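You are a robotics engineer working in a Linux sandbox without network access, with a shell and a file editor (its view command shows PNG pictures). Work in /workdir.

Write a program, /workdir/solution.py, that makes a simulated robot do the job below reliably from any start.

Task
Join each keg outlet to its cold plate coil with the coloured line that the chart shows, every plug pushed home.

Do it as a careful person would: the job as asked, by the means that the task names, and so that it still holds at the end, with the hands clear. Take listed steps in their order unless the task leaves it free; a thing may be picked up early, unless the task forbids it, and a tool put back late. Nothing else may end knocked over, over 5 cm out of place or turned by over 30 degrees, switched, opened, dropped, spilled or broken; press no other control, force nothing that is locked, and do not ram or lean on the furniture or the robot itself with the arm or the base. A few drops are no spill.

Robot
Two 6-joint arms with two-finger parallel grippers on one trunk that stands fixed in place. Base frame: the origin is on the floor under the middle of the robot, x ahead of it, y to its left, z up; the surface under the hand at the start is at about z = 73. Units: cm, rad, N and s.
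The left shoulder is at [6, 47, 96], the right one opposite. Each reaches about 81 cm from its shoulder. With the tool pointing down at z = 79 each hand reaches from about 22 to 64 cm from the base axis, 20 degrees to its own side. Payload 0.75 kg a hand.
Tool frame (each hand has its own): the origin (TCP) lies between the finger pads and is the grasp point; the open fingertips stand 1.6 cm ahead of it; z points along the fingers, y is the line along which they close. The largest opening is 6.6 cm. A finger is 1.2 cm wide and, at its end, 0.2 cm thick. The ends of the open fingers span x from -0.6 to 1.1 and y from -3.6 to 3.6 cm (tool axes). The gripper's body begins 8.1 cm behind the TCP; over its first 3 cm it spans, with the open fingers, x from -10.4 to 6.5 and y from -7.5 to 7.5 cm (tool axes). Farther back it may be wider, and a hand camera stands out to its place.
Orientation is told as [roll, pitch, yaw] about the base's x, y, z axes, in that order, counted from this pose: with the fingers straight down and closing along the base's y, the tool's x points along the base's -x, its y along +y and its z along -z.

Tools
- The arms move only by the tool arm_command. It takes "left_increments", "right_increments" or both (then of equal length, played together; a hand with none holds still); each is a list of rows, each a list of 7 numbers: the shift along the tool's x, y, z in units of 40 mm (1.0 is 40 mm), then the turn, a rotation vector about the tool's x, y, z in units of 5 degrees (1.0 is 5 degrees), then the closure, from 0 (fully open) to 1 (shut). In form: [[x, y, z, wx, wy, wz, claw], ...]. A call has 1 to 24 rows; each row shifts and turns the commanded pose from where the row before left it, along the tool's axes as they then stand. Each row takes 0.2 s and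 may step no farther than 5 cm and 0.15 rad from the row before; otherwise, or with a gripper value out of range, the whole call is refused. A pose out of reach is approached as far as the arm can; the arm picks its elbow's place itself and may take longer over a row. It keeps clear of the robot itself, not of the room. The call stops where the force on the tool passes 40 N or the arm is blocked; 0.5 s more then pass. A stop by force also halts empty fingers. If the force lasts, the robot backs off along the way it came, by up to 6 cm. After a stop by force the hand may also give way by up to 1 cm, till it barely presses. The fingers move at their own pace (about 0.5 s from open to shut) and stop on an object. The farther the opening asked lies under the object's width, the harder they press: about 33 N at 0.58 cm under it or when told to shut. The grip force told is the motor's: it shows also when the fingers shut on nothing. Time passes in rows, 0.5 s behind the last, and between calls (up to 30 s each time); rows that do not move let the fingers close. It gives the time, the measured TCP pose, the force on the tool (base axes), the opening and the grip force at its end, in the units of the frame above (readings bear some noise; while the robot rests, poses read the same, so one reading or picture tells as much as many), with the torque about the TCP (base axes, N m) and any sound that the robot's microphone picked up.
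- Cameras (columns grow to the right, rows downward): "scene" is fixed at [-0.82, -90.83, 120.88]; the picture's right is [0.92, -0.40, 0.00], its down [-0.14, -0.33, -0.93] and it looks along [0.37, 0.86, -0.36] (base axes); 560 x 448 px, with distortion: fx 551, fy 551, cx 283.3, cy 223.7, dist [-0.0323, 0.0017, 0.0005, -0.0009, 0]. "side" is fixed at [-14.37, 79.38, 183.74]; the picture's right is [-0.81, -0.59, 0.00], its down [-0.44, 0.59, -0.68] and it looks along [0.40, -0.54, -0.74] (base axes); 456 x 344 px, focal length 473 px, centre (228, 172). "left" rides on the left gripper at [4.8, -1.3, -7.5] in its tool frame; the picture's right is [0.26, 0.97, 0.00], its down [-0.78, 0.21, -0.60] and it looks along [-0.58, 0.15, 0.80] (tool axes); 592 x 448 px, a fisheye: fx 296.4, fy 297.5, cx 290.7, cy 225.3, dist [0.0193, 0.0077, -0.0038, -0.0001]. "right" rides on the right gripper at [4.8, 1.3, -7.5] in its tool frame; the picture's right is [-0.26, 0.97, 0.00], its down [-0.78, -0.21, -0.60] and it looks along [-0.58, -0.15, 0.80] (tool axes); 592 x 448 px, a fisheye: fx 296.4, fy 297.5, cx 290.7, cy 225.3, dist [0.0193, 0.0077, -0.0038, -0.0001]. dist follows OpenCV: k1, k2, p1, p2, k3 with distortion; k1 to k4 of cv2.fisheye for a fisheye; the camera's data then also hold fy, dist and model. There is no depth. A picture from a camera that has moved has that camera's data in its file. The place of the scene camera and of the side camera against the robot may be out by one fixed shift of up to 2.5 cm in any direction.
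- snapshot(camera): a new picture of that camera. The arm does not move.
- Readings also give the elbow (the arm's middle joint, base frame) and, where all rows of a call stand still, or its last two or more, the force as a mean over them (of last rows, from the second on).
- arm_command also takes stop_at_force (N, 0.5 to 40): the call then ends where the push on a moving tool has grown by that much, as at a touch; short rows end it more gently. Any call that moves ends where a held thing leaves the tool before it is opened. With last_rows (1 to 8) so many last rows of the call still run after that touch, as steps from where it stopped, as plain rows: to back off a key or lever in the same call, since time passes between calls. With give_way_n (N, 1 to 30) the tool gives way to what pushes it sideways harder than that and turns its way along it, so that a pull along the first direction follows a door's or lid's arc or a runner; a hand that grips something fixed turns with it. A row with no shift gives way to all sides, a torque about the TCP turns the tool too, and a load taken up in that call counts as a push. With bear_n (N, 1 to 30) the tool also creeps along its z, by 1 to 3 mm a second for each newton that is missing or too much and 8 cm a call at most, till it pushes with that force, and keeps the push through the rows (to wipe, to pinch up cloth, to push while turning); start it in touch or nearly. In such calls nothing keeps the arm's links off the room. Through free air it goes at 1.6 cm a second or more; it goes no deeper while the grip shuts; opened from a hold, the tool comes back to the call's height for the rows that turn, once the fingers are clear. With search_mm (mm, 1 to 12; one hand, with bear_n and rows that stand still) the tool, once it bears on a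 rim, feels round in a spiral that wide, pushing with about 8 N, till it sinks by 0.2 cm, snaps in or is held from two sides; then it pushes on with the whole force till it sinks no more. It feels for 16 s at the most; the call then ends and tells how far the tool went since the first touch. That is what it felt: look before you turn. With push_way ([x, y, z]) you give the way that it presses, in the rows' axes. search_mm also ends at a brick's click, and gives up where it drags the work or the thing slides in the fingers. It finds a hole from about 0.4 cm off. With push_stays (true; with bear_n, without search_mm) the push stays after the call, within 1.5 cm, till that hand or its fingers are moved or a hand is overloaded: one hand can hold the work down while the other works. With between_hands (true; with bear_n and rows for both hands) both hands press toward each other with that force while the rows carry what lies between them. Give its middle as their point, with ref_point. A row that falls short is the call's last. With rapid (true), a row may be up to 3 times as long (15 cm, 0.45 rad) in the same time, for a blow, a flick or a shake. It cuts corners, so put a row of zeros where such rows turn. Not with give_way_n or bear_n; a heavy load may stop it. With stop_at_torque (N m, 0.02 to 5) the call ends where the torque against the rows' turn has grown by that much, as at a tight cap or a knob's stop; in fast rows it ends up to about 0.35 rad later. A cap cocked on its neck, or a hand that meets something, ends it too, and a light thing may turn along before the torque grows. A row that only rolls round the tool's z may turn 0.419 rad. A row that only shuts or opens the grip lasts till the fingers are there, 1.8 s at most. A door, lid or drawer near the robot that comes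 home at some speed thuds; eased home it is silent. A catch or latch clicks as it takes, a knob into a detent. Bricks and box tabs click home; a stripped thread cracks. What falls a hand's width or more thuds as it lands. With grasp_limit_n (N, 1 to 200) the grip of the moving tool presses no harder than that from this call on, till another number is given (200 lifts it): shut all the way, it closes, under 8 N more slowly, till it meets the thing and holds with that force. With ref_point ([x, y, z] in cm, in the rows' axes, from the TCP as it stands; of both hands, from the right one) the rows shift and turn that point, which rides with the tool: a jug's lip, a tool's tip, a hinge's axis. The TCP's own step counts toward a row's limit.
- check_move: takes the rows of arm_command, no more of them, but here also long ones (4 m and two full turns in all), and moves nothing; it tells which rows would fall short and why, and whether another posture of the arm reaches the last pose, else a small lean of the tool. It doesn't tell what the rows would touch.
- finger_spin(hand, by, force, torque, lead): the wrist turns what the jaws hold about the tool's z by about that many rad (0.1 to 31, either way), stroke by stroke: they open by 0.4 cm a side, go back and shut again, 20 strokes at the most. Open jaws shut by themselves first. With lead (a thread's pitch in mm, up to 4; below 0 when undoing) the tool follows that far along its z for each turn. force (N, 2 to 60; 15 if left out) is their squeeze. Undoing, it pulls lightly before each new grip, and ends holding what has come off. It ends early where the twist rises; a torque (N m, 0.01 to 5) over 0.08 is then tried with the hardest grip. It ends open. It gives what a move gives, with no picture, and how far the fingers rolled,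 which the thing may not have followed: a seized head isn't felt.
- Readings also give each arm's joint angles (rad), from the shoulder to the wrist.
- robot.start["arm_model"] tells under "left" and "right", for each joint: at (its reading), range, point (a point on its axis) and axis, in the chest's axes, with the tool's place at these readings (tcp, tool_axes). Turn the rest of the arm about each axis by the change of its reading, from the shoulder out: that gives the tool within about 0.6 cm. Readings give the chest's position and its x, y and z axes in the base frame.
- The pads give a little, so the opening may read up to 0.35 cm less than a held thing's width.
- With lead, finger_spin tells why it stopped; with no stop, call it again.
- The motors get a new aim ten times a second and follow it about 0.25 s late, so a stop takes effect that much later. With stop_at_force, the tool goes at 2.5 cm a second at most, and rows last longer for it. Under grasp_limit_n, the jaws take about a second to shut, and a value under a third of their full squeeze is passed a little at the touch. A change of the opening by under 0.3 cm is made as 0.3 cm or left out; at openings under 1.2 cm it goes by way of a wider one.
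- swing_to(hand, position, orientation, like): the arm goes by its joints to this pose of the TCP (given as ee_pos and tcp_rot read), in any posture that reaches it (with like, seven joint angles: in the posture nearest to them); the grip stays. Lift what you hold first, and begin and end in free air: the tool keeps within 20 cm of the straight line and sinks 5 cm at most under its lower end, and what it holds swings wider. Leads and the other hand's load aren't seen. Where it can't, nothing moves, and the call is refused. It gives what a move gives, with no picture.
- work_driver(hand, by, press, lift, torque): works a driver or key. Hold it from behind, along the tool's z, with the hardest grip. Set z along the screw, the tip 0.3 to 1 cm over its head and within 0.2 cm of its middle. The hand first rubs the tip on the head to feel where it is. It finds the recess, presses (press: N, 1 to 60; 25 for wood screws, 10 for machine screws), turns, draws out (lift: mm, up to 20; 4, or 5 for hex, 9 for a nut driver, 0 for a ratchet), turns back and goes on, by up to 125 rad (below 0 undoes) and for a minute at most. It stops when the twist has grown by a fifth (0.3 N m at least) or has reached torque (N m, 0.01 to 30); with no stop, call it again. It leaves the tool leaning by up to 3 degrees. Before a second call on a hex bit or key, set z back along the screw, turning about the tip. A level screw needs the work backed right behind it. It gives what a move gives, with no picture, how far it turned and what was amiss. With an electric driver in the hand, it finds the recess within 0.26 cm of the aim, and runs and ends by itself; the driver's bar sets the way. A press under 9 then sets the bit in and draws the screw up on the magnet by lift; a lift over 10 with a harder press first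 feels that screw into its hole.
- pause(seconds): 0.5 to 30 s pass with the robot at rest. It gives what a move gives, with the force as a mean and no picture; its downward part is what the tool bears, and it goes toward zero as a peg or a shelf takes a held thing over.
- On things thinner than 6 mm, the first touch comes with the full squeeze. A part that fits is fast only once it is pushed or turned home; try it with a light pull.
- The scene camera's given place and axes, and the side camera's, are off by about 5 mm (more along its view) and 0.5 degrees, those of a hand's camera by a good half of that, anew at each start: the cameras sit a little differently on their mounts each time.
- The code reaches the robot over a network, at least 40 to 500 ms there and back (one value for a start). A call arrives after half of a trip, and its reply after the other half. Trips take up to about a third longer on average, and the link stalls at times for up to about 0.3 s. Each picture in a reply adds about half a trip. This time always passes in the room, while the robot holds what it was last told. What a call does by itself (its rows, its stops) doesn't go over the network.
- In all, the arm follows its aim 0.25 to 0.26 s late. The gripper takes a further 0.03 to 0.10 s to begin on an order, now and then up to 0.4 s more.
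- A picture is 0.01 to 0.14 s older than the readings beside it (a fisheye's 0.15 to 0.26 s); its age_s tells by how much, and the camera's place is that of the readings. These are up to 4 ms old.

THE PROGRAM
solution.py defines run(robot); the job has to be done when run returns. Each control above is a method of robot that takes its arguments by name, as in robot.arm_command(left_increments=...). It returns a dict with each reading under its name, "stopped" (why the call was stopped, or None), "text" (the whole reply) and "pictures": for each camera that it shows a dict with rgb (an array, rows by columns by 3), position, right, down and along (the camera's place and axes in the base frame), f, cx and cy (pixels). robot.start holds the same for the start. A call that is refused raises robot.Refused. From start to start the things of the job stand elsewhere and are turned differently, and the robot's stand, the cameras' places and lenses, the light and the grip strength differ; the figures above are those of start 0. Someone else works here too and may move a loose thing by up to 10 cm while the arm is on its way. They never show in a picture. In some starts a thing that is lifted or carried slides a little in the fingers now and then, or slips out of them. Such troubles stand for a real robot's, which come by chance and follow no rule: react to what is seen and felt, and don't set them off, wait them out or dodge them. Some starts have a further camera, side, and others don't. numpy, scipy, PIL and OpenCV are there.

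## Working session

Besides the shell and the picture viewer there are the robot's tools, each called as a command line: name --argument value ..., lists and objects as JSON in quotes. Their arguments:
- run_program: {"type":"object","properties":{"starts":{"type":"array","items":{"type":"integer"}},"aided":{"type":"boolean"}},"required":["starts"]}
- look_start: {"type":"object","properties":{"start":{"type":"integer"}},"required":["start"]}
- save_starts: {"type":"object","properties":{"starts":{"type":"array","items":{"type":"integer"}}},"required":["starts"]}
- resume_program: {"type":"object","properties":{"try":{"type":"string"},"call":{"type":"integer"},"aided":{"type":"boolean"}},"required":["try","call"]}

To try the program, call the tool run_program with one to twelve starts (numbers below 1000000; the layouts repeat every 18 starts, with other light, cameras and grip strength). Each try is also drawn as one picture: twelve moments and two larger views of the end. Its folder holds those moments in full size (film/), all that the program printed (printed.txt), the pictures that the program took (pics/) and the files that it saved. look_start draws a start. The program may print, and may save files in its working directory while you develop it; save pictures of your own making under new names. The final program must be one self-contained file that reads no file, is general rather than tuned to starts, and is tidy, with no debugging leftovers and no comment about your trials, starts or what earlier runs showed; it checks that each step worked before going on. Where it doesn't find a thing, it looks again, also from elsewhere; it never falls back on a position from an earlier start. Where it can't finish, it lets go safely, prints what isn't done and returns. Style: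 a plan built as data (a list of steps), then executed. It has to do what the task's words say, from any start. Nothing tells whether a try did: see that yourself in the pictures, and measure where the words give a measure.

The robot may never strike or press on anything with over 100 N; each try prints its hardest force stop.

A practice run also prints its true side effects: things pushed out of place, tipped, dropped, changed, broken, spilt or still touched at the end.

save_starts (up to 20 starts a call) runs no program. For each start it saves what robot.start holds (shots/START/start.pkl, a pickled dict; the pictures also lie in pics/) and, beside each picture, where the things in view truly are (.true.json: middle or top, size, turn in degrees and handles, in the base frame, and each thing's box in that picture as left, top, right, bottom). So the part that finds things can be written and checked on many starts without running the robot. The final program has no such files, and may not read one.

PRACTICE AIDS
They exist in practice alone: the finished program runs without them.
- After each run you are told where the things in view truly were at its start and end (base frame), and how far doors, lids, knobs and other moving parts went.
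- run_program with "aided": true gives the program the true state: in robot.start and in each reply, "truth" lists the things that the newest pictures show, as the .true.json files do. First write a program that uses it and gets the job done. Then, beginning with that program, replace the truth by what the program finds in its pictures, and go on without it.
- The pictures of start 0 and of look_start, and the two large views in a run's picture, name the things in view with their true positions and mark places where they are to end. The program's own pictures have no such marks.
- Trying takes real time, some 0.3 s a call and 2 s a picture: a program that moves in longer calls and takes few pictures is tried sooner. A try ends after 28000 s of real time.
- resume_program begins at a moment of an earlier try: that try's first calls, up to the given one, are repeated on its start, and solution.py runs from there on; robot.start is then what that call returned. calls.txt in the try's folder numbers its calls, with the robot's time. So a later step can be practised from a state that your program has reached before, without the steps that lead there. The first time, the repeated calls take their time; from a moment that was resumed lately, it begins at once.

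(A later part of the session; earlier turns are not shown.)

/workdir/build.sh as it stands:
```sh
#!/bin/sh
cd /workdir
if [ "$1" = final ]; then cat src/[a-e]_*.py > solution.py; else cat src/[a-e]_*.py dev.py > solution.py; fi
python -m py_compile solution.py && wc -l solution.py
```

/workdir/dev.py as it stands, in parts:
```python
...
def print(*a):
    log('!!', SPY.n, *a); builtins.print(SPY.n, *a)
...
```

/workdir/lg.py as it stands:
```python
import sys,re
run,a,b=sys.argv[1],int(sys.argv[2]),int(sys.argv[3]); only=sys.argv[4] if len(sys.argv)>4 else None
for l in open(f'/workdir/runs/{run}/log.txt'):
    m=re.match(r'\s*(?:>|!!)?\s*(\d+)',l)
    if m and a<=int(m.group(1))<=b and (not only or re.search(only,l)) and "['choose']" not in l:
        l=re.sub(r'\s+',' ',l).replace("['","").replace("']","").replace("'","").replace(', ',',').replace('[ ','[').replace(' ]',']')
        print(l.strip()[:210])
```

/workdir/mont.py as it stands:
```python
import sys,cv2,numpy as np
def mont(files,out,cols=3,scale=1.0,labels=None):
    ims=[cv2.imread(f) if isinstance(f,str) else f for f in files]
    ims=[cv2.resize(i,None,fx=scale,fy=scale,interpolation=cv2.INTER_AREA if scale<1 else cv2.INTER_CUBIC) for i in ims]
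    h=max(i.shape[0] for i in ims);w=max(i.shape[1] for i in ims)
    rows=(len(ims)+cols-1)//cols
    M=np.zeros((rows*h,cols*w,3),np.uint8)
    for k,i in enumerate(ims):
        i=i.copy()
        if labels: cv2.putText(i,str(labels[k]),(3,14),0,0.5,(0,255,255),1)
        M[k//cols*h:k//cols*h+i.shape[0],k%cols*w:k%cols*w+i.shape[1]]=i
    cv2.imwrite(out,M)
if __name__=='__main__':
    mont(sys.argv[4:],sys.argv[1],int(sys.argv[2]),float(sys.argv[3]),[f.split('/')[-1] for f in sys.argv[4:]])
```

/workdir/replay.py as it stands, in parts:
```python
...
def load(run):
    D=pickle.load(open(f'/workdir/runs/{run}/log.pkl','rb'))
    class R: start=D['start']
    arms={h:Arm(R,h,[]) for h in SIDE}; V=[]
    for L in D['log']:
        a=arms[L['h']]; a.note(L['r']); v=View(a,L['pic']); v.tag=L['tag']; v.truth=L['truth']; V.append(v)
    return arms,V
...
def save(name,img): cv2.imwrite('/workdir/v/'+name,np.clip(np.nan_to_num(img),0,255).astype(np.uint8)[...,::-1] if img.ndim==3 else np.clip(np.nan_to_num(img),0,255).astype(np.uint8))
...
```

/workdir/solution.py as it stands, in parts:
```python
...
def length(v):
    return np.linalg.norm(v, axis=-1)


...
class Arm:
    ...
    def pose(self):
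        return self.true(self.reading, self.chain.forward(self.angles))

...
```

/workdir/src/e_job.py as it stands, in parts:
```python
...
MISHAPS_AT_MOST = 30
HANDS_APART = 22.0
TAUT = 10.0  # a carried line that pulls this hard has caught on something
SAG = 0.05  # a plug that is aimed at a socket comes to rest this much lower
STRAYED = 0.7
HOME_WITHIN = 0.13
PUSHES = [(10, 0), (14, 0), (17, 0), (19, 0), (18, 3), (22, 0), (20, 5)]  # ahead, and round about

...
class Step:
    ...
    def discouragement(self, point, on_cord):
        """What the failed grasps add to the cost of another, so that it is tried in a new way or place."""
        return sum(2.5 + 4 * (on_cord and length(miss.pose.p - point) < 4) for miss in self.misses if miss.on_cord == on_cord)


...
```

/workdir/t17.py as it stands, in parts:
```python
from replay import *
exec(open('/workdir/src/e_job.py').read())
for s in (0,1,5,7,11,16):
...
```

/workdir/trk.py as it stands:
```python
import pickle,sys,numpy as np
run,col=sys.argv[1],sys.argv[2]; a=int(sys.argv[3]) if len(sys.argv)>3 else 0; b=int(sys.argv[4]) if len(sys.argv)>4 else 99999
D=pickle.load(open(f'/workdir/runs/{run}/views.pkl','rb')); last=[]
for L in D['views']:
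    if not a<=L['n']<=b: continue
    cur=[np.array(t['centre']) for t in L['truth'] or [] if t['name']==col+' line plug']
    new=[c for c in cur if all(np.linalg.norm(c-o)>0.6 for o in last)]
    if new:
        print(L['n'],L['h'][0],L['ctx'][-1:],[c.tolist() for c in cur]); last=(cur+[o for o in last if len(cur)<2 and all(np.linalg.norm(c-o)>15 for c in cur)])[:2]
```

```bash
cd /workdir; cat > t31.py <<'E'
from replay import *
for run,ns in (('021_start34',(360,440)),('021_start33',(640,690)),('019_start2',(845,890))):
    D=pickle.load(open(f'/workdir/runs/{run}/views.pkl','rb'))
    L=[v for v in D['views'] if ns[0]<=v['n']<=ns[1]]
    T={}
    for v in L[:12]:
        for t in v['truth']:
            if t['name'].endswith('line plug'): T[(t['name'][:3],round(t['centre'][1]/3))]=t['centre']
    print(run,[(v['n'],v['h'][0],v['ctx'][-1:]) for v in L[:6]]); print(sorted(T.items()))
E
python t31.py; for r in 021_start34 021_start33 019_start2; do tail -1 runs/$r/calls.txt; grep -c check runs/$r/log.txt; done; grep -E "^\s+(35[0-9]|64[0-9]) " runs/021_start34/log.txt | cut -c1-90 | head -12;  grep -E "^\s+(64[0-9]) " runs/021_start33/log.txt | cut -c1-90
```

```text
021_start34 [(362, 'r', ['sight']), (365, 'r', ['sight']), (367, 'r', ['sight']), (387, 'r', ['check_seat']), (389, 'r', ['check_seat']), (391, 'r', ['check_seat'])]
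[(('bla', -8), [52.4, -24.5, 77.5]), (('bla', 3), [52.4, 9.5, 77.5]), (('blu', -10), [52.3, -29.5, 77.5]), (('blu', 0), [52.4, -0.5, 77.5]), (('gre', -8), [32.1, -25.4, 77.0]), (('gre', -5), [52.4, -14.5, 77.5]), (('gre', 6), [52.4, 19.5, 77.5]), (('ora', -3), [52.4, -9.5, 77.5]), (('ora', -1), [13.3, -4.4, 47.4]), (('ora', 5), [24.1, 15.9, 73.8]), (('yel', -10), [25.8, -29.7, 73.8]), (('yel', 10), [26.3, 29.8, 73.8])]
021_start33 [(641, 'l', ['choose']), (643, 'l', ['choose']), (645, 'r', ['choose']), (647, 'r', ['choose']), (649, 'l', ['choose']), (652, 'r', ['choose'])]
[(('bla', -5), [52.4, -14.5, 77.5]), (('bla', 6), [52.4, 19.5, 77.5]), (('blu', -6), [52.3, -19.4, 77.5]), (('blu', 3), [52.4, 9.5, 77.5]), (('gre', -2), [52.4, -4.5, 77.5]), (('gre', 10), [52.4, 29.4, 77.5]), (('ora', -7), [3.2, -21.1, 6.0]), (('ora', -4), [29.3, -12.8, 0.8]), (('yel', -3), [52.4, -9.5, 77.5]), (('yel', 5), [52.4, 14.5, 77.5])]
019_start2 [(845, 'r', ['choose']), (847, 'r', ['choose']), (849, 'l', ['choose']), (852, 'r', ['choose']), (855, 'l', ['choose']), (858, 'r', ['choose'])]
[(('bla', -10), [52.4, -29.5, 77.5]), (('bla', 2), [52.4, 4.5, 77.5]), (('blu', -12), [52.4, -34.5, 77.5]), (('blu', -2), [52.4, -5.5, 77.5]), (('gre', -6), [52.4, -19.5, 77.5]), (('gre', 5), [52.4, 14.5, 77.5]), (('ora', -5), [52.4, -14.5, 77.5]), (('ora', 3), [52.4, 9.5, 77.5]), (('yel', -6), [12.4, -19.2, 53.0]), (('yel', 0), [52.3, -0.5, 77.5])]
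1417 3275.8 s arm_command
90
1685 3805.0 s arm_command
64
1410 2805.5 s arm_command
101
    350 check every row is in reach
    351 697.0 [] l [29.55, 32.61, 106.21] F [ 1.9 -1.2  1. ] w 6.59 [] 
    352 700.5 ['aim_grasp'] r [29.81, -7.48, 82.34] F [0.3 0.3 0.9] w 4.56 [] 
    354 704.5 ['aim_grasp'] r [32.42, -23.64, 81.66] F [0.1 0.2 0.9] w 4.56 [] 
    356 708.1 ['touch_down'] r [32.22, -23.7, 77.45] F [0.9 1.  0.3] w 3.04 [] 
    357 709.3 ['touch_down'] r [32.21, -23.66, 76.42] F [-0.4  0.6  0.1] w 3.04 [('green',
    358 710.4 ['touch_down'] r [31.95, -23.89, 75.52] F [ 0.5 -0.4  1.2] w 3.04 [('green',
    359 712.3 ['touch_down'] r [32.08, -23.86, 74.8] F [-0.1 -0.6  4.4] w 3.07 [('green', 
    641 1367.3 ['choose'] r [30.74, -32.81, 106.12] F [1.  1.2 1.1] w 6.59 [] 
    642 1370.8 ['choose'] l [39.93, 8.14, 97.24] F [-2.2  2.4 -0.8] w 6.59 [] 
    644 1374.6 ['choose'] l [29.91, 32.08, 105.76] F [ 1.2 -1.1  0.8] w 6.59 [] 
    645 1378.2 ['choose'] r [40.31, -7.87, 96.93] F [-2.1 -2.1 -0.9] w 6.59 [] 
    640 1259.8 ['choose'] l [28.31, 6.18, 99.64] F [-1.2  2.4 -1. ] w 6.59 [] 
    642 1263.3 ['choose'] l [35.7, 23.16, 99.73] F [ 1.9 -2.1  0.5] w 6.59 [] 
    644 1266.9 ['choose'] r [27.37, -5.64, 100.5] F [-1.3 -2.8 -1.3] w 6.59 [] 
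    646 1270.5 ['choose'] r [34.44, -22.96, 99.29] F [2.1 1.9 0.7] w 6.59 [] 
    648 1274.7 ['choose'] l [38.12, 21.31, 103.32] F [-1.9  1.5 -0.4] w 6.59 [] 
```

```bash
cd /workdir; grep -E "^\s+(39[0-9]|40[0-5]) " runs/021_start34/log.txt | cut -c1-90 | head; grep -E " 7[89][0-9]\.| 80[0-9]\." runs/021_start34/calls.txt | head -20; echo; grep -E "^\s+(83[0-9]|84[0-5]) " runs/019_start2/log.txt | cut -c1-90 | head -14; python mkresume.py 021_start34 0 orange0,yellow orange,yellow,black,blue,green
```

```text
    390 765.8 ['check_seat'] r [49.42, -14.34, 85.74] F [ 1.8  3.1 -1.6] w 4.96 [] 
    392 769.2 [] r [36.03, -24.12, 100.76] F [1.7 1.6 0.4] w 4.96 [] 
    393 772.5 ['choose'] l [27.84, 6.19, 99.79] F [-1.6  2.3 -1. ] w 6.59 [] 
    395 776.3 ['choose'] l [34.72, 23.16, 99.39] F [ 2.  -2.1 -0.2] w 6.59 [] 
    397 780.1 ['choose'] r [28.06, -5.62, 100.47] F [-1.4 -2.6 -1.1] w 6.55 [] 
    399 784.0 ['choose'] r [35.54, -23.27, 99.87] F [1.7 2.4 0.4] w 6.55 [] 
    401 788.6 ['choose'] l [37.53, 21.05, 103.48] F [-1.9  1.2 -0.6] w 6.59 [] 
    403 793.6 ['choose'] l [29.71, 32.15, 105.59] F [ 1.6 -1.2  0.8] w 6.59 [] 
    404 798.0 ['choose'] r [38.32, -21.28, 103.25] F [-1.7 -1.4 -0.8] w 6.55 [] 
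397 780.1 s arm_command
398 780.5 s snapshot
399 784.0 s arm_command
400 784.3 s snapshot
401 788.6 s arm_command
402 789.0 s snapshot
403 793.6 s arm_command
404 798.0 s arm_command
405 798.4 s snapshot
406 803.0 s arm_command
407 807.0 s arm_command
408 807.4 s snapshot

    830 1620.3 ['pick'] r [28.28, -41.03, 74.56] F [ 0.1  0.1 -0.1] w 0.44 [] 
    831 1621.9 ['pick'] r [28.05, -41.31, 78.2] F [ 0.2  0.  -1.5] w 0.44 [] 
    832 check every row is in reach
    833 1626.6 ['lay_down'] r [27.49, -29.93, 80.65] F [-0.9 -1.6 -0.3] w 0.44 [] 
    834 1627.9 ['lay_down'] r [27.39, -29.41, 77.69] F [-1.3 -0.3  0.3] w 0.44 [] 
    835 1629.8 ['lay_down'] r [27.45, -29.13, 74.91] F [1.3 0.2 1. ] w 0.44 [] 
    836 1631.2 ['let_go'] r [27.45, -29.02, 74.85] F [0.2 0.  0.8] w 2.85 [] 
    837 1632.5 ['let_go'] r [27.32, -29.41, 76.83] F [ 0.8  1.  -2.4] w 2.85 [] 
    838 1634.0 ['let_go'] r [27.41, -29.59, 81.77] F [ 0.  -0.  -1.5] w 2.85 [] 
    839 1636.6 [] r [35.27, -23.61, 100.57] F [-1.5 -1.8 -0.6] w 2.85 [] 
    840 1639.7 ['choose'] l [27.78, 6.31, 99.92] F [-1.4  2.  -0.8] w 6.59 [] 
    842 1643.0 ['choose'] l [34.35, 23.36, 99.31] F [ 1.8 -2.   0.4] w 6.59 [] 
    844 1646.3 ['choose'] r [28.56, -5.87, 100.12] F [-1.3 -3.1 -1. ] w 6.59 [] 
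1806 solution.py
[('black', 0), ('black', 1), ('blue', 0), ('blue', 1), ('green', 0), ('green', 1), ('orange', 1)]
```

resume_program --try "021_start34" --call 392 --aided true

```text
start 34: the program ran to its end; ended at 1829 s after 427 calls; force stops 0; side effects: none; picture: runs/028_start34/film.png
truly, at the start (base frame, cm): green beer line middle [40.6, 4.1, 73.4]; green line plug middle [45.4, 33.7, 73.8], turned 179.0 degrees; green line plug middle [36.0, -25.6, 73.8], turned -180.0 degrees; orange beer line middle [33.3, -15.7, 73.5]; orange line plug middle [25.8, 13.7, 73.8], turned 14.0 degrees; orange line plug middle [38.4, -45.7, 73.8], turned -172.0 degrees; black beer line middle [39.6, -4.8, 73.6]; black line plug middle [34.9, 25.2, 73.8], turned 5.0 degrees; black line plug middle [45.6, -34.6, 73.8], turned -170.0 degrees; yellow beer line middle [29.7, -0.4, 73.4]; yellow line plug middle [26.0, 29.2, 73.8], turned -162.0 degrees; yellow line plug middle [31.7, -30.4, 73.8], turned -169.0 degrees; blue beer line middle [46.9, -12.0, 73.4]; blue line plug middle [46.2, 18.4, 73.8], turned 5.0 degrees; blue line plug middle [47.7, -42.4, 73.8], turned -179.0 degrees
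truly, at the end (base frame, cm): green beer line middle [38.9, 2.1, 74.9]; green line plug middle [52.4, 19.5, 77.5], turned 89.0 degrees; green line plug middle [52.4, -14.5, 77.5], turned 94.0 degrees; orange beer line middle [37.7, 1.8, 75.2]; orange line plug middle [52.4, 14.5, 77.5], turned 90.0 degrees; orange line plug middle [52.3, -9.5, 77.5], turned -149.0 degrees; black beer line middle [39.3, -9.1, 75.3]; black line plug middle [52.4, 9.5, 77.5], turned -87.0 degrees; black line plug middle [52.4, -24.5, 77.5], turned -94.0 degrees; yellow beer line middle [37.2, -7.7, 76.4]; yellow line plug middle [52.4, 4.5, 77.5], turned -89.0 degrees; yellow line plug middle [52.4, -19.5, 77.5], turned -90.0 degrees; blue beer line middle [38.4, -14.1, 77.0]; blue line plug middle [52.4, -0.5, 77.4], turned -88.0 degrees; blue line plug middle [52.3, -29.5, 77.5], turned -98.0 degrees
227 Trouble with the orange line: the plug is not where it was seen.
427 All ten plugs are home.
done 10 tries [6, 0, 1, 1, 0, 0, 0, 0, 0, 0] cpu 83
```

```bash
cd /workdir; python st.py '028_*'; python lg.py 028_start34 0 330 'choose|aim_grasp \(|resting|near_find' | cut -c1-230; python trk.py 028_start34 orange | head -30
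```

```text
34 |46 orarc~ |120 oralc~ |192 orarc~ |217 [227 the plug is not wh] |239 orali~ |267 oral |316 yelr yellxR F 256let:12 OFF {('ora', 2)}
> 46 choose () -> ((<orange L1>),(G(cost 20.9 <orange L1> right [26.7 -9.2 74.44] z[0. 0. -1.] open 3.4 cord True direct False orange[-0.87 2.64 73.14] ax[-0.92 0.39 0.] 0.00)))
> 50 near_find (view50) -> None
> 56 near_find (view56) -> None
> 59 aim_grasp () -> G(cost 21.0 <orange L1> right [25.46 -7.76 74.55] z[-0.28 0.12 -0.95] open 3.4 cord True direct False orange[-2.35 4.02 73.14] ax[-0.92 0.39 0.] 0.00)
> 68 resting_place () -> P[42. -2.04 74.55]
> 120 choose () -> ((<orange L1>),(G(cost 19.9 <orange L1> left [25.79 10.55 74.44] z[0. 0. -1.] open 3.4 cord True direct False orange[3.12 16.91 73.14] ax[-0.96 0.27 0.] 0.00)))
> 123 near_find (view123) -> None
> 126 near_find (view126) -> None
> 128 aim_grasp () -> G(cost 21.5 <orange L1> left [27.74 -2.01 74.44] z[0. 0. -1.] open 3.4 cord True direct False orange[4.59 17.07 73.14] ax[-0.77 0.64 0.] 0.00)
> 140 resting_place () -> P[42. 10. 74.44]
> 192 choose () -> ((<orange L1>),(G(cost 20.2 <orange L1> right [23.35 3.48 74.55] z[-0.28 0.12 -0.95] open 3.4 cord True direct False orange[0.34 13.33 73.14] ax[-0.92 0.39 0.] 0.00)))
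> 196 near_find (view196) -> None
> 197 aim_grasp () -> G(cost 21.1 <orange L1> right [22.62 3.22 74.85] z[-0.35 0.05 -0.94] open 3.4 cord True direct False orange[2.84 17.4 73.14] ax[-0.81 0.59 0.] 0.00)
> 203 resting_place () -> P[40.18 1.89 74.69]
> 217 choose () -> ((<orange L1>),(G(cost 8.1 <orange L1> left [30.29 18.54 74.44] z[0. 0. -1.] open 3.0 cord True direct False orange[25.67 22.94 73.63] ax[-0.72 0.69 -0.01] 0.86)))
> 221 near_find (view221) -> None
> 225 near_find (view225) -> None
> 227 near_find (view227) -> None
> 239 choose () -> ((<orange L1>),(G(cost 7.5 <orange L1> left [22.32 33.69 75.03] z[-0.44 0.09 -0.89] open 3.0 cord False direct False orange[21.34 34.29 73.63] ax[-0.54 0.84 -0.01] 0.90)))
> 244 near_find (view244) -> orange[21.35 34.28 73.81] ax[-0.53 0.84 -0.05] 0.90
> 246 aim_grasp () -> G(cost 7.5 <orange L1> left [22.23 33.7 75.03] z[-0.44 0.09 -0.89] open 3.0 cord False direct False orange[21.35 34.28 73.81] ax[-0.53 0.84 -0.05] 0.90)
> 252 resting_place () -> P[32.4 29.07 74.77]
> 267 choose () -> ((<orange L1>),(G(cost 0.0 <orange L1> left [31.4 31.25 74.55] z[0.07 0.3 -0.95] open 3.0 cord False direct True orange[31.6 32.07 73.63] ax[0.24 0.97 -0.01] 0.84)))
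> 271 near_find (view271) -> orange[31.56 32.14 73.7] ax[0.23 0.97 -0.03] 0.95
> 271 aim_grasp () -> G(cost 0.0 <orange L1> left [31.37 31.34 74.55] z[0.07 0.3 -0.95] open 3.0 cord False direct True orange[31.56 32.14 73.7] ax[0.23 0.97 -0.03] 0.95)
> 316 choose () -> ((<yellow L3>,<yellow R2>),(G(cost 0.7 <yellow R2> right [25.28 -28.57 74.82] z[-0.12 -0.33 -0.94] open 3.0 cord False direct True yellow[25.22 -29.53 73.63] ax[0.15 -0.99 -0.01] 0.85),G(cost
> 320 near_find (view320) -> yellow[25.28 -29.48 73.86] ax[0.15 -0.99 -0.04] 0.95
> 321 aim_grasp () -> G(cost 0.7 <yellow R2> right [25.32 -28.61 74.82] z[-0.12 -0.33 -0.94] open 3.0 cord False direct True yellow[25.28 -29.48 73.86] ax[0.15 -0.99 -0.04] 0.95)
> 328 near_find (view328) -> yellow[27.03 30.84 73.75] ax[-0.05 1. -0.03] 0.92
> 329 aim_grasp () -> G(cost 0.0 <yellow L3> left [27.07 30.04 74.55] z[-0.02 0.31 -0.95] open 3.0 cord False direct True yellow[27.03 30.84 73.75] ax[-0.05 1. -0.03] 0.92)
2 l ['choose'] [[13.3, -4.4, 47.4], [52.4, -9.5, 77.5]]
76 l ['choose'] [[16.0, 12.3, 71.3], [52.4, -9.5, 77.5]]
80 r ['choose'] [[13.4, 9.7, 52.0], [52.4, -9.5, 77.5]]
82 r ['choose'] [[13.5, 7.2, 51.5], [52.4, -9.5, 77.5]]
148 l ['choose'] [[13.2, 8.0, 51.4], [52.3, -9.5, 77.5]]
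150 l ['choose'] [[13.6, 7.5, 51.3], [52.3, -9.5, 77.5]]
211 l ['choose'] [[25.9, 22.6, 73.9], [52.3, -9.5, 77.5]]
215 r ['choose'] [[21.6, 34.0, 73.8], [52.3, -9.5, 77.5]]
261 l ['choose'] [[31.8, 31.9, 73.8], [52.3, -9.5, 77.5]]
278 l ['sight'] [[31.7, 31.7, 77.3], [52.3, -9.5, 77.5]]
281 l ['sight'] [[47.0, 14.8, 77.1], [52.3, -9.5, 77.5]]
283 l ['sight'] [[48.9, 14.5, 77.5], [52.3, -9.5, 77.5]]
305 l ['check_seat'] [[52.4, 14.5, 77.5], [52.3, -9.5, 77.5]]
```

```bash
cd /workdir
python - <<'E'
def rep(a,b):
    global s
    assert s.count(a)==1,a
    s=s.replace(a,b)
p='/workdir/src/e_job.py'; s=open(p).read()
rep("HANDS_APART = 22.0\n","HANDS_APART = 22.0  # both hands work at once only if they are this far apart\n")
rep("STRAYED = 0.7\n","STRAYED = 0.7  # a pin this far off a socket's axis is not in it\n")
rep("HOME_WITHIN = 0.13\n","HOME_WITHIN = 0.13  # the widest gap to the socket that a picture may show of a plug that is home\n")
rep("PUSHES = [(10, 0), (14, 0), (17, 0), (19, 0), (18, 3), (22, 0), (20, 5)]  # ahead, and round about","PUSHES = [(10, 0), (14, 0), (17, 0), (19, 0), (18, 3), (22, 0), (20, 5)]  # the force ahead, and a wiggle round it")
rep('''        return sum(2.5 + 4 * (on_cord and length(miss.pose.p - point) < 4) for miss in self.misses if miss.on_cord == on_cord)
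''','''        alike = [miss for miss in self.misses if miss.on_cord == on_cord]
        return sum(2.5 + 4 * (on_cord and length(miss.pose.p - point) < 4) for miss in alike)
''')
open(p,'w').write(s)
E
./build.sh final; cp -r src src_029; cp solution.py final_029.py; awk 'length>124{print FNR": "$0}' solution.py; grep -n "open(\|pickle\|truth\|import " solution.py; grep -n "#" solution.py | grep -v -- '-----' | cut -c1-170
```

```text
1732 solution.py
10:from collections import namedtuple
11:from dataclasses import dataclass, field, replace
12:from functools import cache, cached_property
13:from itertools import groupby, product
15:import cv2
16:import numpy as np
17:from scipy.optimize import least_squares, linear_sum_assignment
18:from scipy.spatial.transform import Rotation
25:BODY_MARGIN = 26.0  # a wrist just above the table has to stay about this far ahead of the base
27:JOINT_STIFFNESS = 100.0 * np.array([67, 230, 250, 70, 140, 10])  # N cm / rad
28:# A finger in the tool's frame, from its root to its tip: z, least and greatest x, inner and outer side.
350:        for name in ("yellow", "orange"):  # close the gaps that highlights leave
492:# Collar, body and pin: where each begins along the plug and its radius there, then its end likewise.
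806:COLUMNS = {"keg outlet": (-1.0, -0.02), "coil": (1.02, 1.6)}  # where they begin and end, in lengths of a bar
917:LEAN = -18.0  # the hand leans back so that its fingers clear the box's top edge
918:GRIP_AT = -0.55  # the pads' middle, along the plug
919:GRIP_DEPTH = 0.7  # from the plug's axis to the fingertips
923:# A place on a line to take hold of, with the line's heading and radius there, and the plug that it is for.
925:# A direct grasp suits the socket; any other serves only to lay the plug down in a better place.
1001:    if colour == "black":  # the shaded side of another cord is less dark
1031:TRAVEL_HEIGHT = 13.0  # of the tool above the table
1034:HANDS_APART = 22.0  # both hands work at once only if they are this far apart
1035:TAUT = 10.0  # a carried line that pulls this hard has caught on something
1036:SAG = 0.05  # a plug that is aimed at a socket comes to rest this much lower
1037:STRAYED = 0.7  # a pin this far off a socket's axis is not in it
1038:HOME_WITHIN = 0.13  # the widest gap to the socket that a picture may show of a plug that is home
1039:PUSHES = [(10, 0), (14, 0), (17, 0), (19, 0), (18, 3), (22, 0), (20, 5)]  # the force ahead, and a wiggle round it
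1041:# Places to look from: the tool's x, its y and its height above the table, then yaw and pitch.
1042:# They are written for the left hand and mirrored for the right one.
1059:    placed: bool = False  # its pin is in the socket
1060:    done: bool = False  # and it is home
1061:    misses: list = field(default_factory=list)  # the grasps that have failed since the plug was last laid down
1063:    surprise: float = 0.0  # how much worse its grasp has looked from close by than from afar
1081:        self.setbacks = (Trouble, robot.Refused, ValueError, cv2.error)  # the last two come from fits that fail
1088:        self.phantoms = []  # finds that were not there on a closer look
1097:    # ---- looking round
1217:    # ---- choosing a grasp
1329:    # ---- picking up and laying down
1461:                hauled_in = (46 - goal.p[0]) / 2  # an end that is not seen may hang over the table's edge
1491:    # ---- plugging in
1584:    # ---- checking
1640:    # ---- running the plan
1728:    except Exception as trouble:  # whatever went wrong, the hands have to let go safely
```

run_program --starts '[202,203,204,205,206,207,208,209,210,211,212,213]'

```text
start 202: the program ran to its end; ended at 824 s after 487 calls; force stops 0; side effects: none; picture: runs/029_start202/film.png
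truly, at the start (base frame, cm): green beer line middle [34.9, -7.6, 73.4]; green line plug middle [35.2, 22.8, 73.8], turned -120.0 degrees; green line plug middle [35.2, -38.0, 73.8], turned 180.0 degrees; orange beer line middle [32.4, 2.0, 73.6]; orange line plug middle [38.0, 31.9, 73.9], turned -31.0 degrees; orange line plug middle [26.6, -27.9, 73.8], turned 170.0 degrees; black beer line middle [47.5, -1.6, 73.4]; black line plug middle [48.8, 28.8, 73.8], turned -3.0 degrees; black line plug middle [46.1, -32.0, 73.8], turned 177.0 degrees; yellow beer line middle [28.9, 0.0, 73.4]; yellow line plug middle [28.3, 30.3, 73.8], turned 155.0 degrees; yellow line plug middle [31.0, -30.4, 73.8], turned 1.0 degrees; blue beer line middle [41.1, -4.0, 73.4]; blue line plug middle [40.4, 26.4, 73.8], turned -178.0 degrees; blue line plug middle [41.8, -34.4, 73.8], turned -179.0 degrees
truly, at the end (base frame, cm): green beer line middle [38.7, 2.1, 75.3]; green line plug middle [52.4, 19.5, 77.5], turned -76.0 degrees; green line plug middle [52.4, -14.5, 77.5], turned 89.0 degrees; orange beer line middle [37.3, 2.6, 75.7]; orange line plug middle [52.4, 14.5, 77.5], turned -91.0 degrees; orange line plug middle [52.4, -9.5, 77.5], turned -89.0 degrees; black beer line middle [38.8, -8.0, 75.0]; black line plug middle [52.4, 9.5, 77.5], turned 89.0 degrees; black line plug middle [52.4, -24.5, 77.5], turned 90.0 degrees; yellow beer line middle [37.3, -7.4, 75.5]; yellow line plug middle [52.4, 4.5, 77.5], turned -90.0 degrees; yellow line plug middle [52.4, -19.5, 77.5], turned 146.0 degrees; blue beer line middle [38.0, -14.2, 75.2]; blue line plug middle [52.4, -0.5, 77.5], turned -89.0 degrees; blue line plug middle [52.4, -29.5, 77.5], turned -93.0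 degrees
Trouble with the green line: there is no room for the fingers.
All ten plugs are home.

start 203: the program ran to its end; ended at 1287 s after 629 calls; force stops 0; side effects: none; picture: runs/029_start203/film.png
truly, at the start (base frame, cm): green beer line middle [35.7, -7.2, 73.4]; green line plug middle [35.8, 23.2, 73.8], turned 0.0 degrees; green line plug middle [35.6, -37.6, 73.8], turned 180.0 degrees; orange beer line middle [24.6, -3.9, 73.4]; orange line plug middle [25.3, 26.5, 73.8], turned 178.0 degrees; orange line plug middle [23.9, -34.2, 73.8], turned -1.0 degrees; black beer line middle [47.9, -1.8, 73.6]; black line plug middle [49.4, 28.3, 73.8], turned 0.0 degrees; black line plug middle [51.6, -31.1, 73.8], turned -160.0 degrees; yellow beer line middle [28.7, 6.9, 73.4]; yellow line plug middle [29.5, 37.3, 73.8], turned 178.0 degrees; yellow line plug middle [28.0, -23.5, 73.8], turned -1.0 degrees; blue beer line middle [47.2, -9.9, 73.8]; blue line plug middle [51.9, 20.0, 73.8], turned 167.0 degrees; blue line plug middle [47.9, -40.0, 73.8], turned 8.0 degrees
truly, at the end (base frame, cm): green beer line middle [38.7, 2.3, 75.1]; green line plug middle [52.4, 19.5, 77.5], turned 83.0 degrees; green line plug middle [52.4, -14.5, 77.5], turned -88.0 degrees; orange beer line middle [37.3, 2.3, 75.2]; orange line plug middle [52.4, 14.5, 77.5], turned -88.0 degrees; orange line plug middle [52.4, -9.5, 77.5], turned -93.0 degrees; black beer line middle [39.8, -5.7, 74.9]; black line plug middle [52.4, 9.5, 77.5], turned 90.0 degrees; black line plug middle [52.4, -24.5, 77.5], turned 90.0 degrees; yellow beer line middle [37.4, -7.7, 75.1]; yellow line plug middle [52.4, 4.5, 77.5], turned -87.0 degrees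; yellow line plug middle [52.4, -19.5, 77.5], turned 122.0 degrees; blue beer line middle [40.4, -17.7, 76.0]; blue line plug middle [52.4, -0.5, 77.5], turned 91.0 degrees; blue line plug middle [52.4, -29.6, 77.5], turned 93.0 degrees
Trouble with the black line: there is no room for the fingers.
Trouble with the blue line: there is no room for the fingers.
All ten plugs are home.

start 204: the program ran to its end; ended at 1217 s after 679 calls; force stops 0; side effects: none; picture: runs/029_start204/film.png
truly, at the start (base frame, cm): green beer line middle [32.4, 0.1, 73.4]; green line plug middle [30.8, 30.4, 73.8], turned 8.0 degrees; green line plug middle [37.0, -29.8, 73.8], turned -170.0 degrees; orange beer line middle [31.5, -19.8, 73.4]; orange line plug middle [25.2, 9.9, 73.8], turned 178.0 degrees; orange line plug middle [38.1, -49.5, 73.8], turned 10.0 degrees; black beer line middle [49.5, -18.8, 73.4]; black line plug middle [47.8, 11.6, 73.8], turned 3.0 degrees; black line plug middle [51.2, -49.1, 73.8], turned -177.0 degrees; yellow beer line middle [32.8, -8.0, 73.6]; yellow line plug middle [35.5, 22.1, 73.8], turned -178.0 degrees; yellow line plug middle [30.4, -38.1, 73.8], turned 0.0 degrees; blue beer line middle [41.7, -7.5, 73.4]; blue line plug middle [41.8, 22.9, 73.8], turned -180.0 degrees; blue line plug middle [41.7, -37.9, 73.8], turned 180.0 degrees
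truly, at the end (base frame, cm): green beer line middle [39.2, -3.8, 75.0]; green line plug middle [52.4, 14.5, 77.5], turned 90.0 degrees; green line plug middle [52.4, -19.5, 77.5], turned 90.0 degrees; orange beer line middle [38.4, -5.2, 75.4]; orange line plug middle [52.4, 9.5, 77.5], turned -90.0 degrees; orange line plug middle [52.4, -14.5, 77.5], turned -90.0 degrees; black beer line middle [38.7, -12.9, 75.0]; black line plug middle [52.4, 4.5, 77.5], turned -85.0 degrees; black line plug middle [52.4, -29.5, 77.5], turned -106.0 degrees; yellow beer line middle [37.9, -12.2, 75.8]; yellow line plug middle [52.4, -0.5, 77.5], turned -84.0 degrees; yellow line plug middle [52.4, -24.5, 77.5], turned 33.0 degrees; blue beer line middle [37.9, -20.7, 75.2]; blue line plug middle [52.4, -5.5, 77.5], turned -87.0 degrees; blue line plug middle [52.4, -34.5, 77.5], turned -92.0 degrees
Trouble with the yellow line: there is no room for the fingers.
All ten plugs are home.

start 205: the program ran to its end; ended at 1234 s after 621 calls; force stops 0; side effects: none; picture: runs/029_start205/film.png
truly, at the start (base frame, cm): green beer line middle [34.2, 12.6, 73.4]; green line plug middle [34.3, 42.7, 73.8], turned -173.0 degrees; green line plug middle [32.2, -17.5, 73.8], turned 180.0 degrees; orange beer line middle [25.2, 3.2, 73.4]; orange line plug middle [23.8, 33.6, 73.8], turned -178.0 degrees; orange line plug middle [26.6, -27.1, 73.8], turned 3.0 degrees; black beer line middle [48.8, 14.5, 73.5]; black line plug middle [46.3, 44.8, 73.8], turned -176.0 degrees; black line plug middle [51.3, -15.8, 73.8], turned 3.0 degrees; yellow beer line middle [36.5, -6.2, 73.5]; yellow line plug middle [26.7, 21.9, 73.8], turned 28.0 degrees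; yellow line plug middle [37.9, -36.2, 73.8], turned 174.0 degrees; blue beer line middle [48.8, 2.5, 73.6]; blue line plug middle [45.8, 32.6, 73.8], turned 6.0 degrees; blue line plug middle [51.0, -27.8, 73.8], turned -175.0 degrees
truly, at the end (base frame, cm): green beer line middle [38.6, 12.4, 75.3]; green line plug middle [52.4, 29.5, 77.5], turned -89.0 degrees; green line plug middle [52.4, -4.5, 77.5], turned -91.0 degrees; orange beer line middle [37.3, 11.7, 75.4]; orange line plug middle [52.4, 24.5, 77.5], turned -88.0 degrees; orange line plug middle [52.4, 0.5, 77.5], turned -92.0 degrees; black beer line middle [38.7, 2.7, 75.3]; black line plug middle [52.4, 19.5, 77.5], turned -91.0 degrees; black line plug middle [52.4, -14.5, 77.5], turned -89.0 degrees; yellow beer line middle [37.4, 2.4, 75.2]; yellow line plug middle [52.4, 14.5, 77.5], turned -88.0 degrees; yellow line plug middle [52.4, -9.5, 77.5], turned 91.0 degrees; blue beer line middle [38.3, -5.6, 75.1]; blue line plug middle [52.4, 9.5, 77.5], turned 89.0 degrees; blue line plug middle [52.4, -19.5, 77.5], turned 91.0 degrees
Trouble with the black line: the fingers closed to 0.0 cm.
Trouble with the blue line: the fingers closed to 1.1 cm.
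All ten plugs are home.

start 206: the program ran to its end; ended at 1163 s after 560 calls; force stops 0; side effects: none; picture: runs/029_start206/film.png
truly, at the start (base frame, cm): green beer line middle [32.1, 4.7, 73.4]; green line plug middle [30.0, 34.8, 73.8], turned -169.0 degrees; green line plug middle [32.9, -25.4, 73.8], turned -172.0 degrees; orange beer line middle [23.4, -6.8, 73.4]; orange line plug middle [24.0, 23.6, 73.8], turned 175.0 degrees; orange line plug middle [23.1, -37.2, 73.8], turned 0.0 degrees; black beer line middle [48.6, -9.4, 73.4]; black line plug middle [47.9, 21.0, 73.8], turned 1.0 degrees; black line plug middle [49.4, -39.8, 73.8], turned -179.0 degrees; yellow beer line middle [36.3, -14.4, 73.5]; yellow line plug middle [25.6, 13.2, 73.8], turned -132.0 degrees; yellow line plug middle [37.5, -44.2, 73.8], turned -8.0 degrees; blue beer line middle [43.8, 5.3, 73.4]; blue line plug middle [41.4, 35.6, 73.8], turned -175.0 degrees; blue line plug middle [46.2, -25.0, 73.8], turned -176.0 degrees
truly, at the end (base frame, cm): green beer line middle [38.6, 2.2, 75.3]; green line plug middle [52.4, 19.5, 77.5], turned 76.0 degrees; green line plug middle [52.4, -14.5, 77.5], turned 99.0 degrees; orange beer line middle [37.3, 2.1, 75.3]; orange line plug middle [52.4, 14.5, 77.5], turned -89.0 degrees; orange line plug middle [52.4, -9.5, 77.5], turned -91.0 degrees; black beer line middle [38.8, -8.4, 75.2]; black line plug middle [52.4, 9.5, 77.5], turned 88.0 degrees; black line plug middle [52.4, -24.5, 77.5], turned 91.0 degrees; yellow beer line middle [37.4, -7.7, 75.3]; yellow line plug middle [52.4, 4.5, 77.5], turned -90.0 degrees; yellow line plug middle [52.4, -19.5, 77.5], turned -133.0 degrees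; blue beer line middle [38.5, -12.9, 75.1]; blue line plug middle [52.4, -0.5, 77.5], turned -90.0 degrees; blue line plug middle [52.4, -29.5, 77.5], turned 89.0 degrees
All ten plugs are home.

start 207: the program ran to its end; ended at 969 s after 535 calls; force stops 0; side effects: none; picture: runs/029_start207/film.png
truly, at the start (base frame, cm): green beer line middle [42.3, 2.5, 73.4]; green line plug middle [42.2, 32.2, 73.8], turned -169.0 degrees; green line plug middle [32.3, -25.5, 73.8], turned -34.0 degrees; orange beer line middle [26.8, -13.0, 73.4]; orange line plug middle [27.4, 17.4, 73.8], turned 179.0 degrees; orange line plug middle [26.2, -43.3, 73.8], turned -1.0 degrees; black beer line middle [48.5, -2.6, 73.4]; black line plug middle [47.8, 27.6, 73.8], turned 3.0 degrees; black line plug middle [46.9, -32.9, 73.8], turned 175.0 degrees; yellow beer line middle [32.9, -0.1, 73.4]; yellow line plug middle [35.9, 30.2, 73.8], turned 174.0 degrees; yellow line plug middle [30.0, -30.3, 73.8], turned -4.0 degrees; blue beer line middle [43.9, -8.8, 73.7]; blue line plug middle [37.8, 21.0, 73.9], turned 6.0 degrees; blue line plug middle [51.5, -38.2, 73.8], turned -163.0 degrees
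truly, at the end (base frame, cm): green beer line middle [38.7, 2.4, 75.2]; green line plug middle [52.4, 19.5, 77.5], turned -88.0 degrees; green line plug middle [52.4, -14.5, 77.5], turned 91.0 degrees; orange beer line middle [37.4, 2.2, 75.3]; orange line plug middle [52.4, 14.5, 77.5], turned -88.0 degrees; orange line plug middle [52.4, -9.5, 77.5], turned -78.0 degrees; black beer line middle [38.9, -7.8, 75.1]; black line plug middle [52.4, 9.5, 77.5], turned 88.0 degrees; black line plug middle [52.4, -24.5, 77.5], turned -90.0 degrees; yellow beer line middle [37.5, -7.9, 75.4]; yellow line plug middle [52.4, 4.5, 77.5], turned 88.0 degrees; yellow line plug middle [52.4, -19.5, 77.5], turned 90.0 degrees; blue beer line middle [38.5, -12.4, 75.5]; blue line plug middle [52.4, -0.5, 77.5], turned 93.0 degrees; blue line plug middle [52.4, -29.5, 77.5], turned -88.0 degrees
Trouble with the yellow line: there is no room for the fingers.
All ten plugs are home.

start 208: the program ran to its end; ended at 977 s after 526 calls; force stops 0; side effects: none; picture: runs/029_start208/film.png
truly, at the start (base frame, cm): green beer line middle [38.5, -15.3, 73.4]; green line plug middle [35.6, 15.0, 73.8], turned 5.0 degrees; green line plug middle [42.2, -45.5, 73.8], turned -177.0 degrees; orange beer line middle [24.4, -2.2, 73.4]; orange line plug middle [24.7, 28.2, 73.8], turned 179.0 degrees; orange line plug middle [24.1, -32.6, 73.8], turned 0.0 degrees; black beer line middle [39.3, 4.9, 73.4]; black line plug middle [36.0, 35.2, 73.8], turned 9.0 degrees; black line plug middle [41.8, -25.4, 73.8], turned 17.0 degrees; yellow beer line middle [31.4, -14.3, 73.4]; yellow line plug middle [27.8, 15.9, 73.8], turned -174.0 degrees; yellow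 line plug middle [34.9, -44.5, 73.8], turned 7.0 degrees; blue beer line middle [47.8, -13.4, 73.4]; blue line plug middle [49.7, 17.0, 73.8], turned 177.0 degrees; blue line plug middle [45.9, -43.7, 73.8], turned 176.0 degrees
truly, at the end (base frame, cm): green beer line middle [38.7, 2.4, 75.3]; green line plug middle [52.4, 19.5, 77.5], turned 83.0 degrees; green line plug middle [52.4, -14.5, 77.5], turned -89.0 degrees; orange beer line middle [37.6, 1.3, 75.5]; orange line plug middle [52.4, 14.5, 77.5], turned -89.0 degrees; orange line plug middle [52.4, -9.5, 77.5], turned -88.0 degrees; black beer line middle [38.8, -7.7, 75.0]; black line plug middle [52.4, 9.5, 77.5], turned 89.0 degrees; black line plug middle [52.4, -24.5, 77.5], turned 90.0 degrees; yellow beer line middle [37.4, -7.8, 75.3]; yellow line plug middle [52.4, 4.5, 77.5], turned -69.0 degrees; yellow line plug middle [52.4, -19.5, 77.5], turned -90.0 degrees; blue beer line middle [38.0, -15.0, 75.3]; blue line plug middle [52.4, -0.5, 77.5], turned -89.0 degrees; blue line plug middle [52.4, -29.5, 77.5], turned -97.0 degrees
All ten plugs are home.

start 209: the program ran to its end; ended at 920 s after 513 calls; force stops 0; side effects: none; picture: runs/029_start209/film.png
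truly, at the start (base frame, cm): green beer line middle [30.5, 8.9, 73.5]; green line plug middle [29.8, 39.1, 73.8], turned 5.0 degrees; green line plug middle [33.1, -21.1, 73.8], turned -169.0 degrees; orange beer line middle [27.1, -7.9, 73.4]; orange line plug middle [26.2, 22.6, 73.8], turned -179.0 degrees; orange line plug middle [27.9, -38.2, 73.8], turned 2.0 degrees; black beer line middle [46.0, -8.3, 73.4]; black line plug middle [47.4, 22.0, 73.8], turned -3.0 degrees; black line plug middle [44.7, -38.7, 73.8], turned 177.0 degrees; yellow beer line middle [29.6, 3.0, 73.5]; yellow line plug middle [28.7, 33.5, 73.8], turned 179.0 degrees; yellow line plug middle [31.2, -27.3, 73.8], turned 2.0 degrees; blue beer line middle [42.9, 3.8, 73.5]; blue line plug middle [38.2, 33.9, 73.8], turned 8.0 degrees; blue line plug middle [50.2, -25.6, 73.8], turned -113.0 degrees
truly, at the end (base frame, cm): green beer line middle [38.8, 6.8, 75.2]; green line plug middle [52.4, 24.5, 77.5], turned -90.0 degrees; green line plug middle [52.4, -9.5, 77.5], turned 125.0 degrees; orange beer line middle [37.3, 7.3, 75.3]; orange line plug middle [52.4, 19.5, 77.5], turned -93.0 degrees; orange line plug middle [52.4, -4.5, 77.5], turned -88.0 degrees; black beer line middle [38.8, -2.9, 75.0]; black line plug middle [52.4, 14.5, 77.5], turned 89.0 degrees; black line plug middle [52.4, -19.5, 77.5], turned -92.0 degrees; yellow beer line middle [37.4, -2.9, 75.2]; yellow line plug middle [52.4, 9.5, 77.5], turned 87.0 degrees; yellow line plug middle [52.4, -14.5, 77.5], turned 90.0 degrees; blue beer line middle [38.0, -10.7, 75.0]; blue line plug middle [52.4, 4.5, 77.5], turned -90.0 degrees; blue line plug middle [52.4, -24.5, 77.5], turned 98.0 degrees
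Trouble with the green line: there is no room for the fingers.
All ten plugs are home.

start 210: the program ran to its end; ended at 1338 s after 713 calls; force stops 0; side effects: none; picture: runs/029_start210/film.png
truly, at the start (base frame, cm): green beer line middle [46.7, 3.1, 73.4]; green line plug middle [46.9, 33.5, 73.8], turned 0.0 degrees; green line plug middle [46.5, -27.3, 73.8], turned 178.0 degrees; orange beer line middle [29.6, -10.8, 73.4]; orange line plug middle [34.2, 19.2, 73.8], turned 161.0 degrees; orange line plug middle [29.0, -41.1, 73.8], turned 180.0 degrees; black beer line middle [49.6, -10.7, 73.4]; black line plug middle [48.3, 19.7, 73.8], turned 8.0 degrees; black line plug middle [51.1, -41.0, 73.8], turned -180.0 degrees; yellow beer line middle [27.9, -0.7, 73.6]; yellow line plug middle [24.8, 29.5, 73.8], turned -168.0 degrees; yellow line plug middle [33.0, -30.6, 73.9], turned 0.0 degrees; blue beer line middle [42.1, -8.2, 73.4]; blue line plug middle [37.8, 21.9, 73.8], turned -172.0 degrees; blue line plug middle [46.5, -38.3, 73.8], turned -172.0 degrees
truly, at the end (base frame, cm): green beer line middle [40.4, 6.0, 75.3]; green line plug middle [52.4, 19.5, 77.5], turned -90.0 degrees; green line plug middle [52.4, -14.5, 77.5], turned -90.0 degrees; orange beer line middle [37.4, 2.1, 75.3]; orange line plug middle [52.4, 14.5, 77.5], turned -88.0 degrees; orange line plug middle [52.4, -9.5, 77.5], turned 94.0 degrees; black beer line middle [38.7, -7.9, 75.1]; black line plug middle [52.4, 9.5, 77.5], turned 90.0 degrees; black line plug middle [52.4, -24.5, 77.5], turned 90.0 degrees; yellow beer line middle [37.3, -7.6, 75.2]; yellow line plug middle [52.4, 4.5, 77.5], turned -91.0 degrees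; yellow line plug middle [52.4, -19.5, 77.5], turned -94.0 degrees; blue beer line middle [37.9, -15.2, 75.1]; blue line plug middle [52.4, -0.5, 77.5], turned -89.0 degrees; blue line plug middle [52.4, -29.5, 77.5], turned 92.0 degrees
Trouble with the black line: the plug is not seen in the fingers.
Trouble with the green line: it slipped from the fingers.
Trouble with the blue line: there is no room for the fingers.
Trouble with the yellow line: there is no room for the fingers.
All ten plugs are home.

start 211: the program ran to its end; ended at 1297 s after 661 calls; force stops 0; side effects: none; picture: runs/029_start211/film.png
truly, at the start (base frame, cm): green beer line middle [40.0, -16.3, 73.6]; green line plug middle [23.3, 6.9, 73.8], turned 33.0 degrees; green line plug middle [45.8, -45.4, 73.8], turned -177.0 degrees; orange beer line middle [29.8, 4.6, 73.4]; orange line plug middle [33.5, 34.8, 73.8], turned 173.0 degrees; orange line plug middle [26.1, -25.5, 73.8], turned -6.0 degrees; black beer line middle [49.7, -13.2, 73.4]; black line plug middle [48.2, 17.0, 73.8], turned -173.0 degrees; black line plug middle [52.7, -43.1, 73.8], turned -167.0 degrees; yellow beer line middle [34.6, 8.0, 73.4]; yellow line plug middle [38.9, 38.1, 73.8], turned 171.0 degrees; yellow line plug middle [30.2, -22.0, 73.8], turned -6.0 degrees; blue beer line middle [41.1, 2.9, 73.4]; blue line plug middle [44.3, 33.1, 73.8], turned -4.0 degrees; blue line plug middle [37.1, -27.2, 73.8], turned 174.0 degrees
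truly, at the end (base frame, cm): green beer line middle [38.8, 1.9, 75.2]; green line plug middle [52.4, 19.5, 77.5], turned 87.0 degrees; green line plug middle [52.4, -14.5, 77.5], turned -91.0 degrees; orange beer line middle [37.4, 2.3, 75.3]; orange line plug middle [52.4, 14.5, 77.5], turned 90.0 degrees; orange line plug middle [52.4, -9.5, 77.5], turned 91.0 degrees; black beer line middle [38.8, -8.1, 75.0]; black line plug middle [52.4, 9.5, 77.5], turned 89.0 degrees; black line plug middle [52.4, -24.5, 77.5], turned 90.0 degrees; yellow beer line middle [37.3, -8.0, 75.3]; yellow line plug middle [52.4, 4.5, 77.5], turned -88.0 degrees; yellow line plug middle [52.4, -19.5, 77.5], turned -91.0 degrees; blue beer line middle [38.0, -15.2, 75.1]; blue line plug middle [52.4, -0.5, 77.5], turned -90.0 degrees; blue line plug middle [52.4, -29.5, 77.5], turned -93.0 degrees
Trouble with the black line: something lies under the fingers.
Trouble with the green line: something lies under the fingers.
All ten plugs are home.

start 212: the program ran to its end; ended at 907 s after 525 calls; force stops 0; side effects: none; picture: runs/029_start212/film.png
truly, at the start (base frame, cm): green beer line middle [34.2, 6.1, 73.4]; green line plug middle [34.7, 36.5, 73.8], turned 14.0 degrees; green line plug middle [32.6, -24.2, 73.8], turned 177.0 degrees; orange beer line middle [29.3, -16.9, 73.4]; orange line plug middle [25.6, 13.3, 73.8], turned -173.0 degrees; orange line plug middle [33.0, -47.0, 73.8], turned 7.0 degrees; black beer line middle [46.7, 4.0, 73.4]; black line plug middle [45.7, 34.4, 73.8], turned 2.0 degrees; black line plug middle [47.7, -26.3, 73.8], turned -178.0 degrees; yellow beer line middle [31.1, 5.1, 73.5]; yellow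 line plug middle [28.1, 35.2, 73.8], turned 176.0 degrees; yellow line plug middle [37.4, -24.6, 73.8], turned 11.0 degrees; blue beer line middle [39.4, 2.4, 73.4]; blue line plug middle [38.3, 32.8, 73.8], turned -178.0 degrees; blue line plug middle [40.6, -28.0, 73.8], turned -178.0 degrees; line chart middle [75.2, 20.4, 86.3], turned -80.0 degrees
truly, at the end (base frame, cm): green beer line middle [38.5, 1.6, 75.7]; green line plug middle [52.4, 19.5, 77.5], turned -54.0 degrees; green line plug middle [52.4, -14.5, 77.5], turned -93.0 degrees; orange beer line middle [38.0, 1.0, 75.6]; orange line plug middle [52.4, 14.5, 77.5], turned -90.0 degrees; orange line plug middle [52.4, -9.5, 77.5], turned -91.0 degrees; black beer line middle [38.7, -7.9, 75.0]; black line plug middle [52.4, 9.5, 77.5], turned -89.0 degrees; black line plug middle [52.4, -24.5, 77.5], turned 90.0 degrees; yellow beer line middle [37.4, -8.1, 75.2]; yellow line plug middle [52.4, 4.5, 77.5], turned -73.0 degrees; yellow line plug middle [52.4, -19.5, 77.5], turned -90.0 degrees; blue beer line middle [37.9, -15.0, 75.2]; blue line plug middle [52.4, -0.5, 77.5], turned -87.0 degrees; blue line plug middle [52.4, -29.5, 77.5], turned -95.0 degrees
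All ten plugs are home.

start 213: the program ran to its end; ended at 964 s after 548 calls; force stops 0; side effects: none; picture: runs/029_start213/film.png
truly, at the start (base frame, cm): green beer line middle [42.2, -7.4, 73.5]; green line plug middle [45.3, 22.9, 73.9], turned -89.0 degrees; green line plug middle [41.6, -37.7, 73.8], turned -180.0 degrees; orange beer line middle [24.6, 3.5, 73.4]; orange line plug middle [24.1, 33.9, 73.8], turned -179.0 degrees; orange line plug middle [25.1, -26.9, 73.8], turned 1.0 degrees; black beer line middle [46.8, -0.6, 73.4]; black line plug middle [41.7, 29.4, 73.8], turned 9.0 degrees; black line plug middle [52.3, -30.5, 73.8], turned -175.0 degrees; yellow beer line middle [31.4, 2.1, 73.4]; yellow line plug middle [32.1, 32.5, 73.8], turned 179.0 degrees; yellow line plug middle [30.8, -28.3, 73.8], turned -1.0 degrees; blue beer line middle [50.8, 11.2, 73.5]; blue line plug middle [46.6, 41.1, 73.9], turned -58.0 degrees; blue line plug middle [48.6, -18.8, 73.9], turned -138.0 degrees
truly, at the end (base frame, cm): green beer line middle [38.9, 11.0, 75.2]; green line plug middle [52.4, 29.5, 77.5], turned -89.0 degrees; green line plug middle [52.4, -4.5, 77.5], turned -90.0 degrees; orange beer line middle [37.3, 12.4, 75.3]; orange line plug middle [52.4, 24.5, 77.5], turned 82.0 degrees; orange line plug middle [52.4, 0.5, 77.5], turned -94.0 degrees; black beer line middle [39.2, 1.1, 75.4]; black line plug middle [52.4, 19.5, 77.5], turned 18.0 degrees; black line plug middle [52.4, -14.5, 77.5], turned 89.0 degrees; yellow beer line middle [37.4, 2.5, 75.2]; yellow line plug middle [52.4, 14.5, 77.5], turned -77.0 degrees; yellow line plug middle [52.4, -9.5, 77.5], turned -91.0 degrees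; blue beer line middle [39.4, -2.2, 75.6]; blue line plug middle [52.4, 9.5, 77.5], turned -89.0 degrees; blue line plug middle [52.4, -19.5, 77.5], turned -88.0 degrees
Trouble with the green line: there is no room for the fingers.
All ten plugs are home.
```

```bash
cd /workdir; ls runs/029_start203/film; python - <<'E'
from PIL import Image, ImageDraw
import glob
ims=[]
for r in sorted(glob.glob('/workdir/runs/029_*')):
    f=Image.open(r+'/film.png').convert('RGB'); p=f.crop((995,400,1245,600)).resize((450,360),Image.LANCZOS)
    ImageDraw.Draw(p).text((5,5),r[-3:],fill=(255,255,0)); ims.append(p)
im=Image.new('RGB',(450*4,360*3))
for k,p in enumerate(ims): im.paste(p,((k%4)*450,(k//4)*360))
im.save('/workdir/v/a.png')
print([n%18 for n in (5002,5003,5004,5005,5006,5007,777778,777779,777780,777781,777782,777783)])
E
```

```text
00_0s.png
01_38s.png
02_97s.png
03_145s.png
04_210s.png
05_299s.png
06_458s.png
07_643s.png
08_840s.png
09_981s.png
10_1155s.png
11_1287s.png
[16, 17, 0, 1, 2, 3, 16, 17, 0, 1, 2, 3]
```

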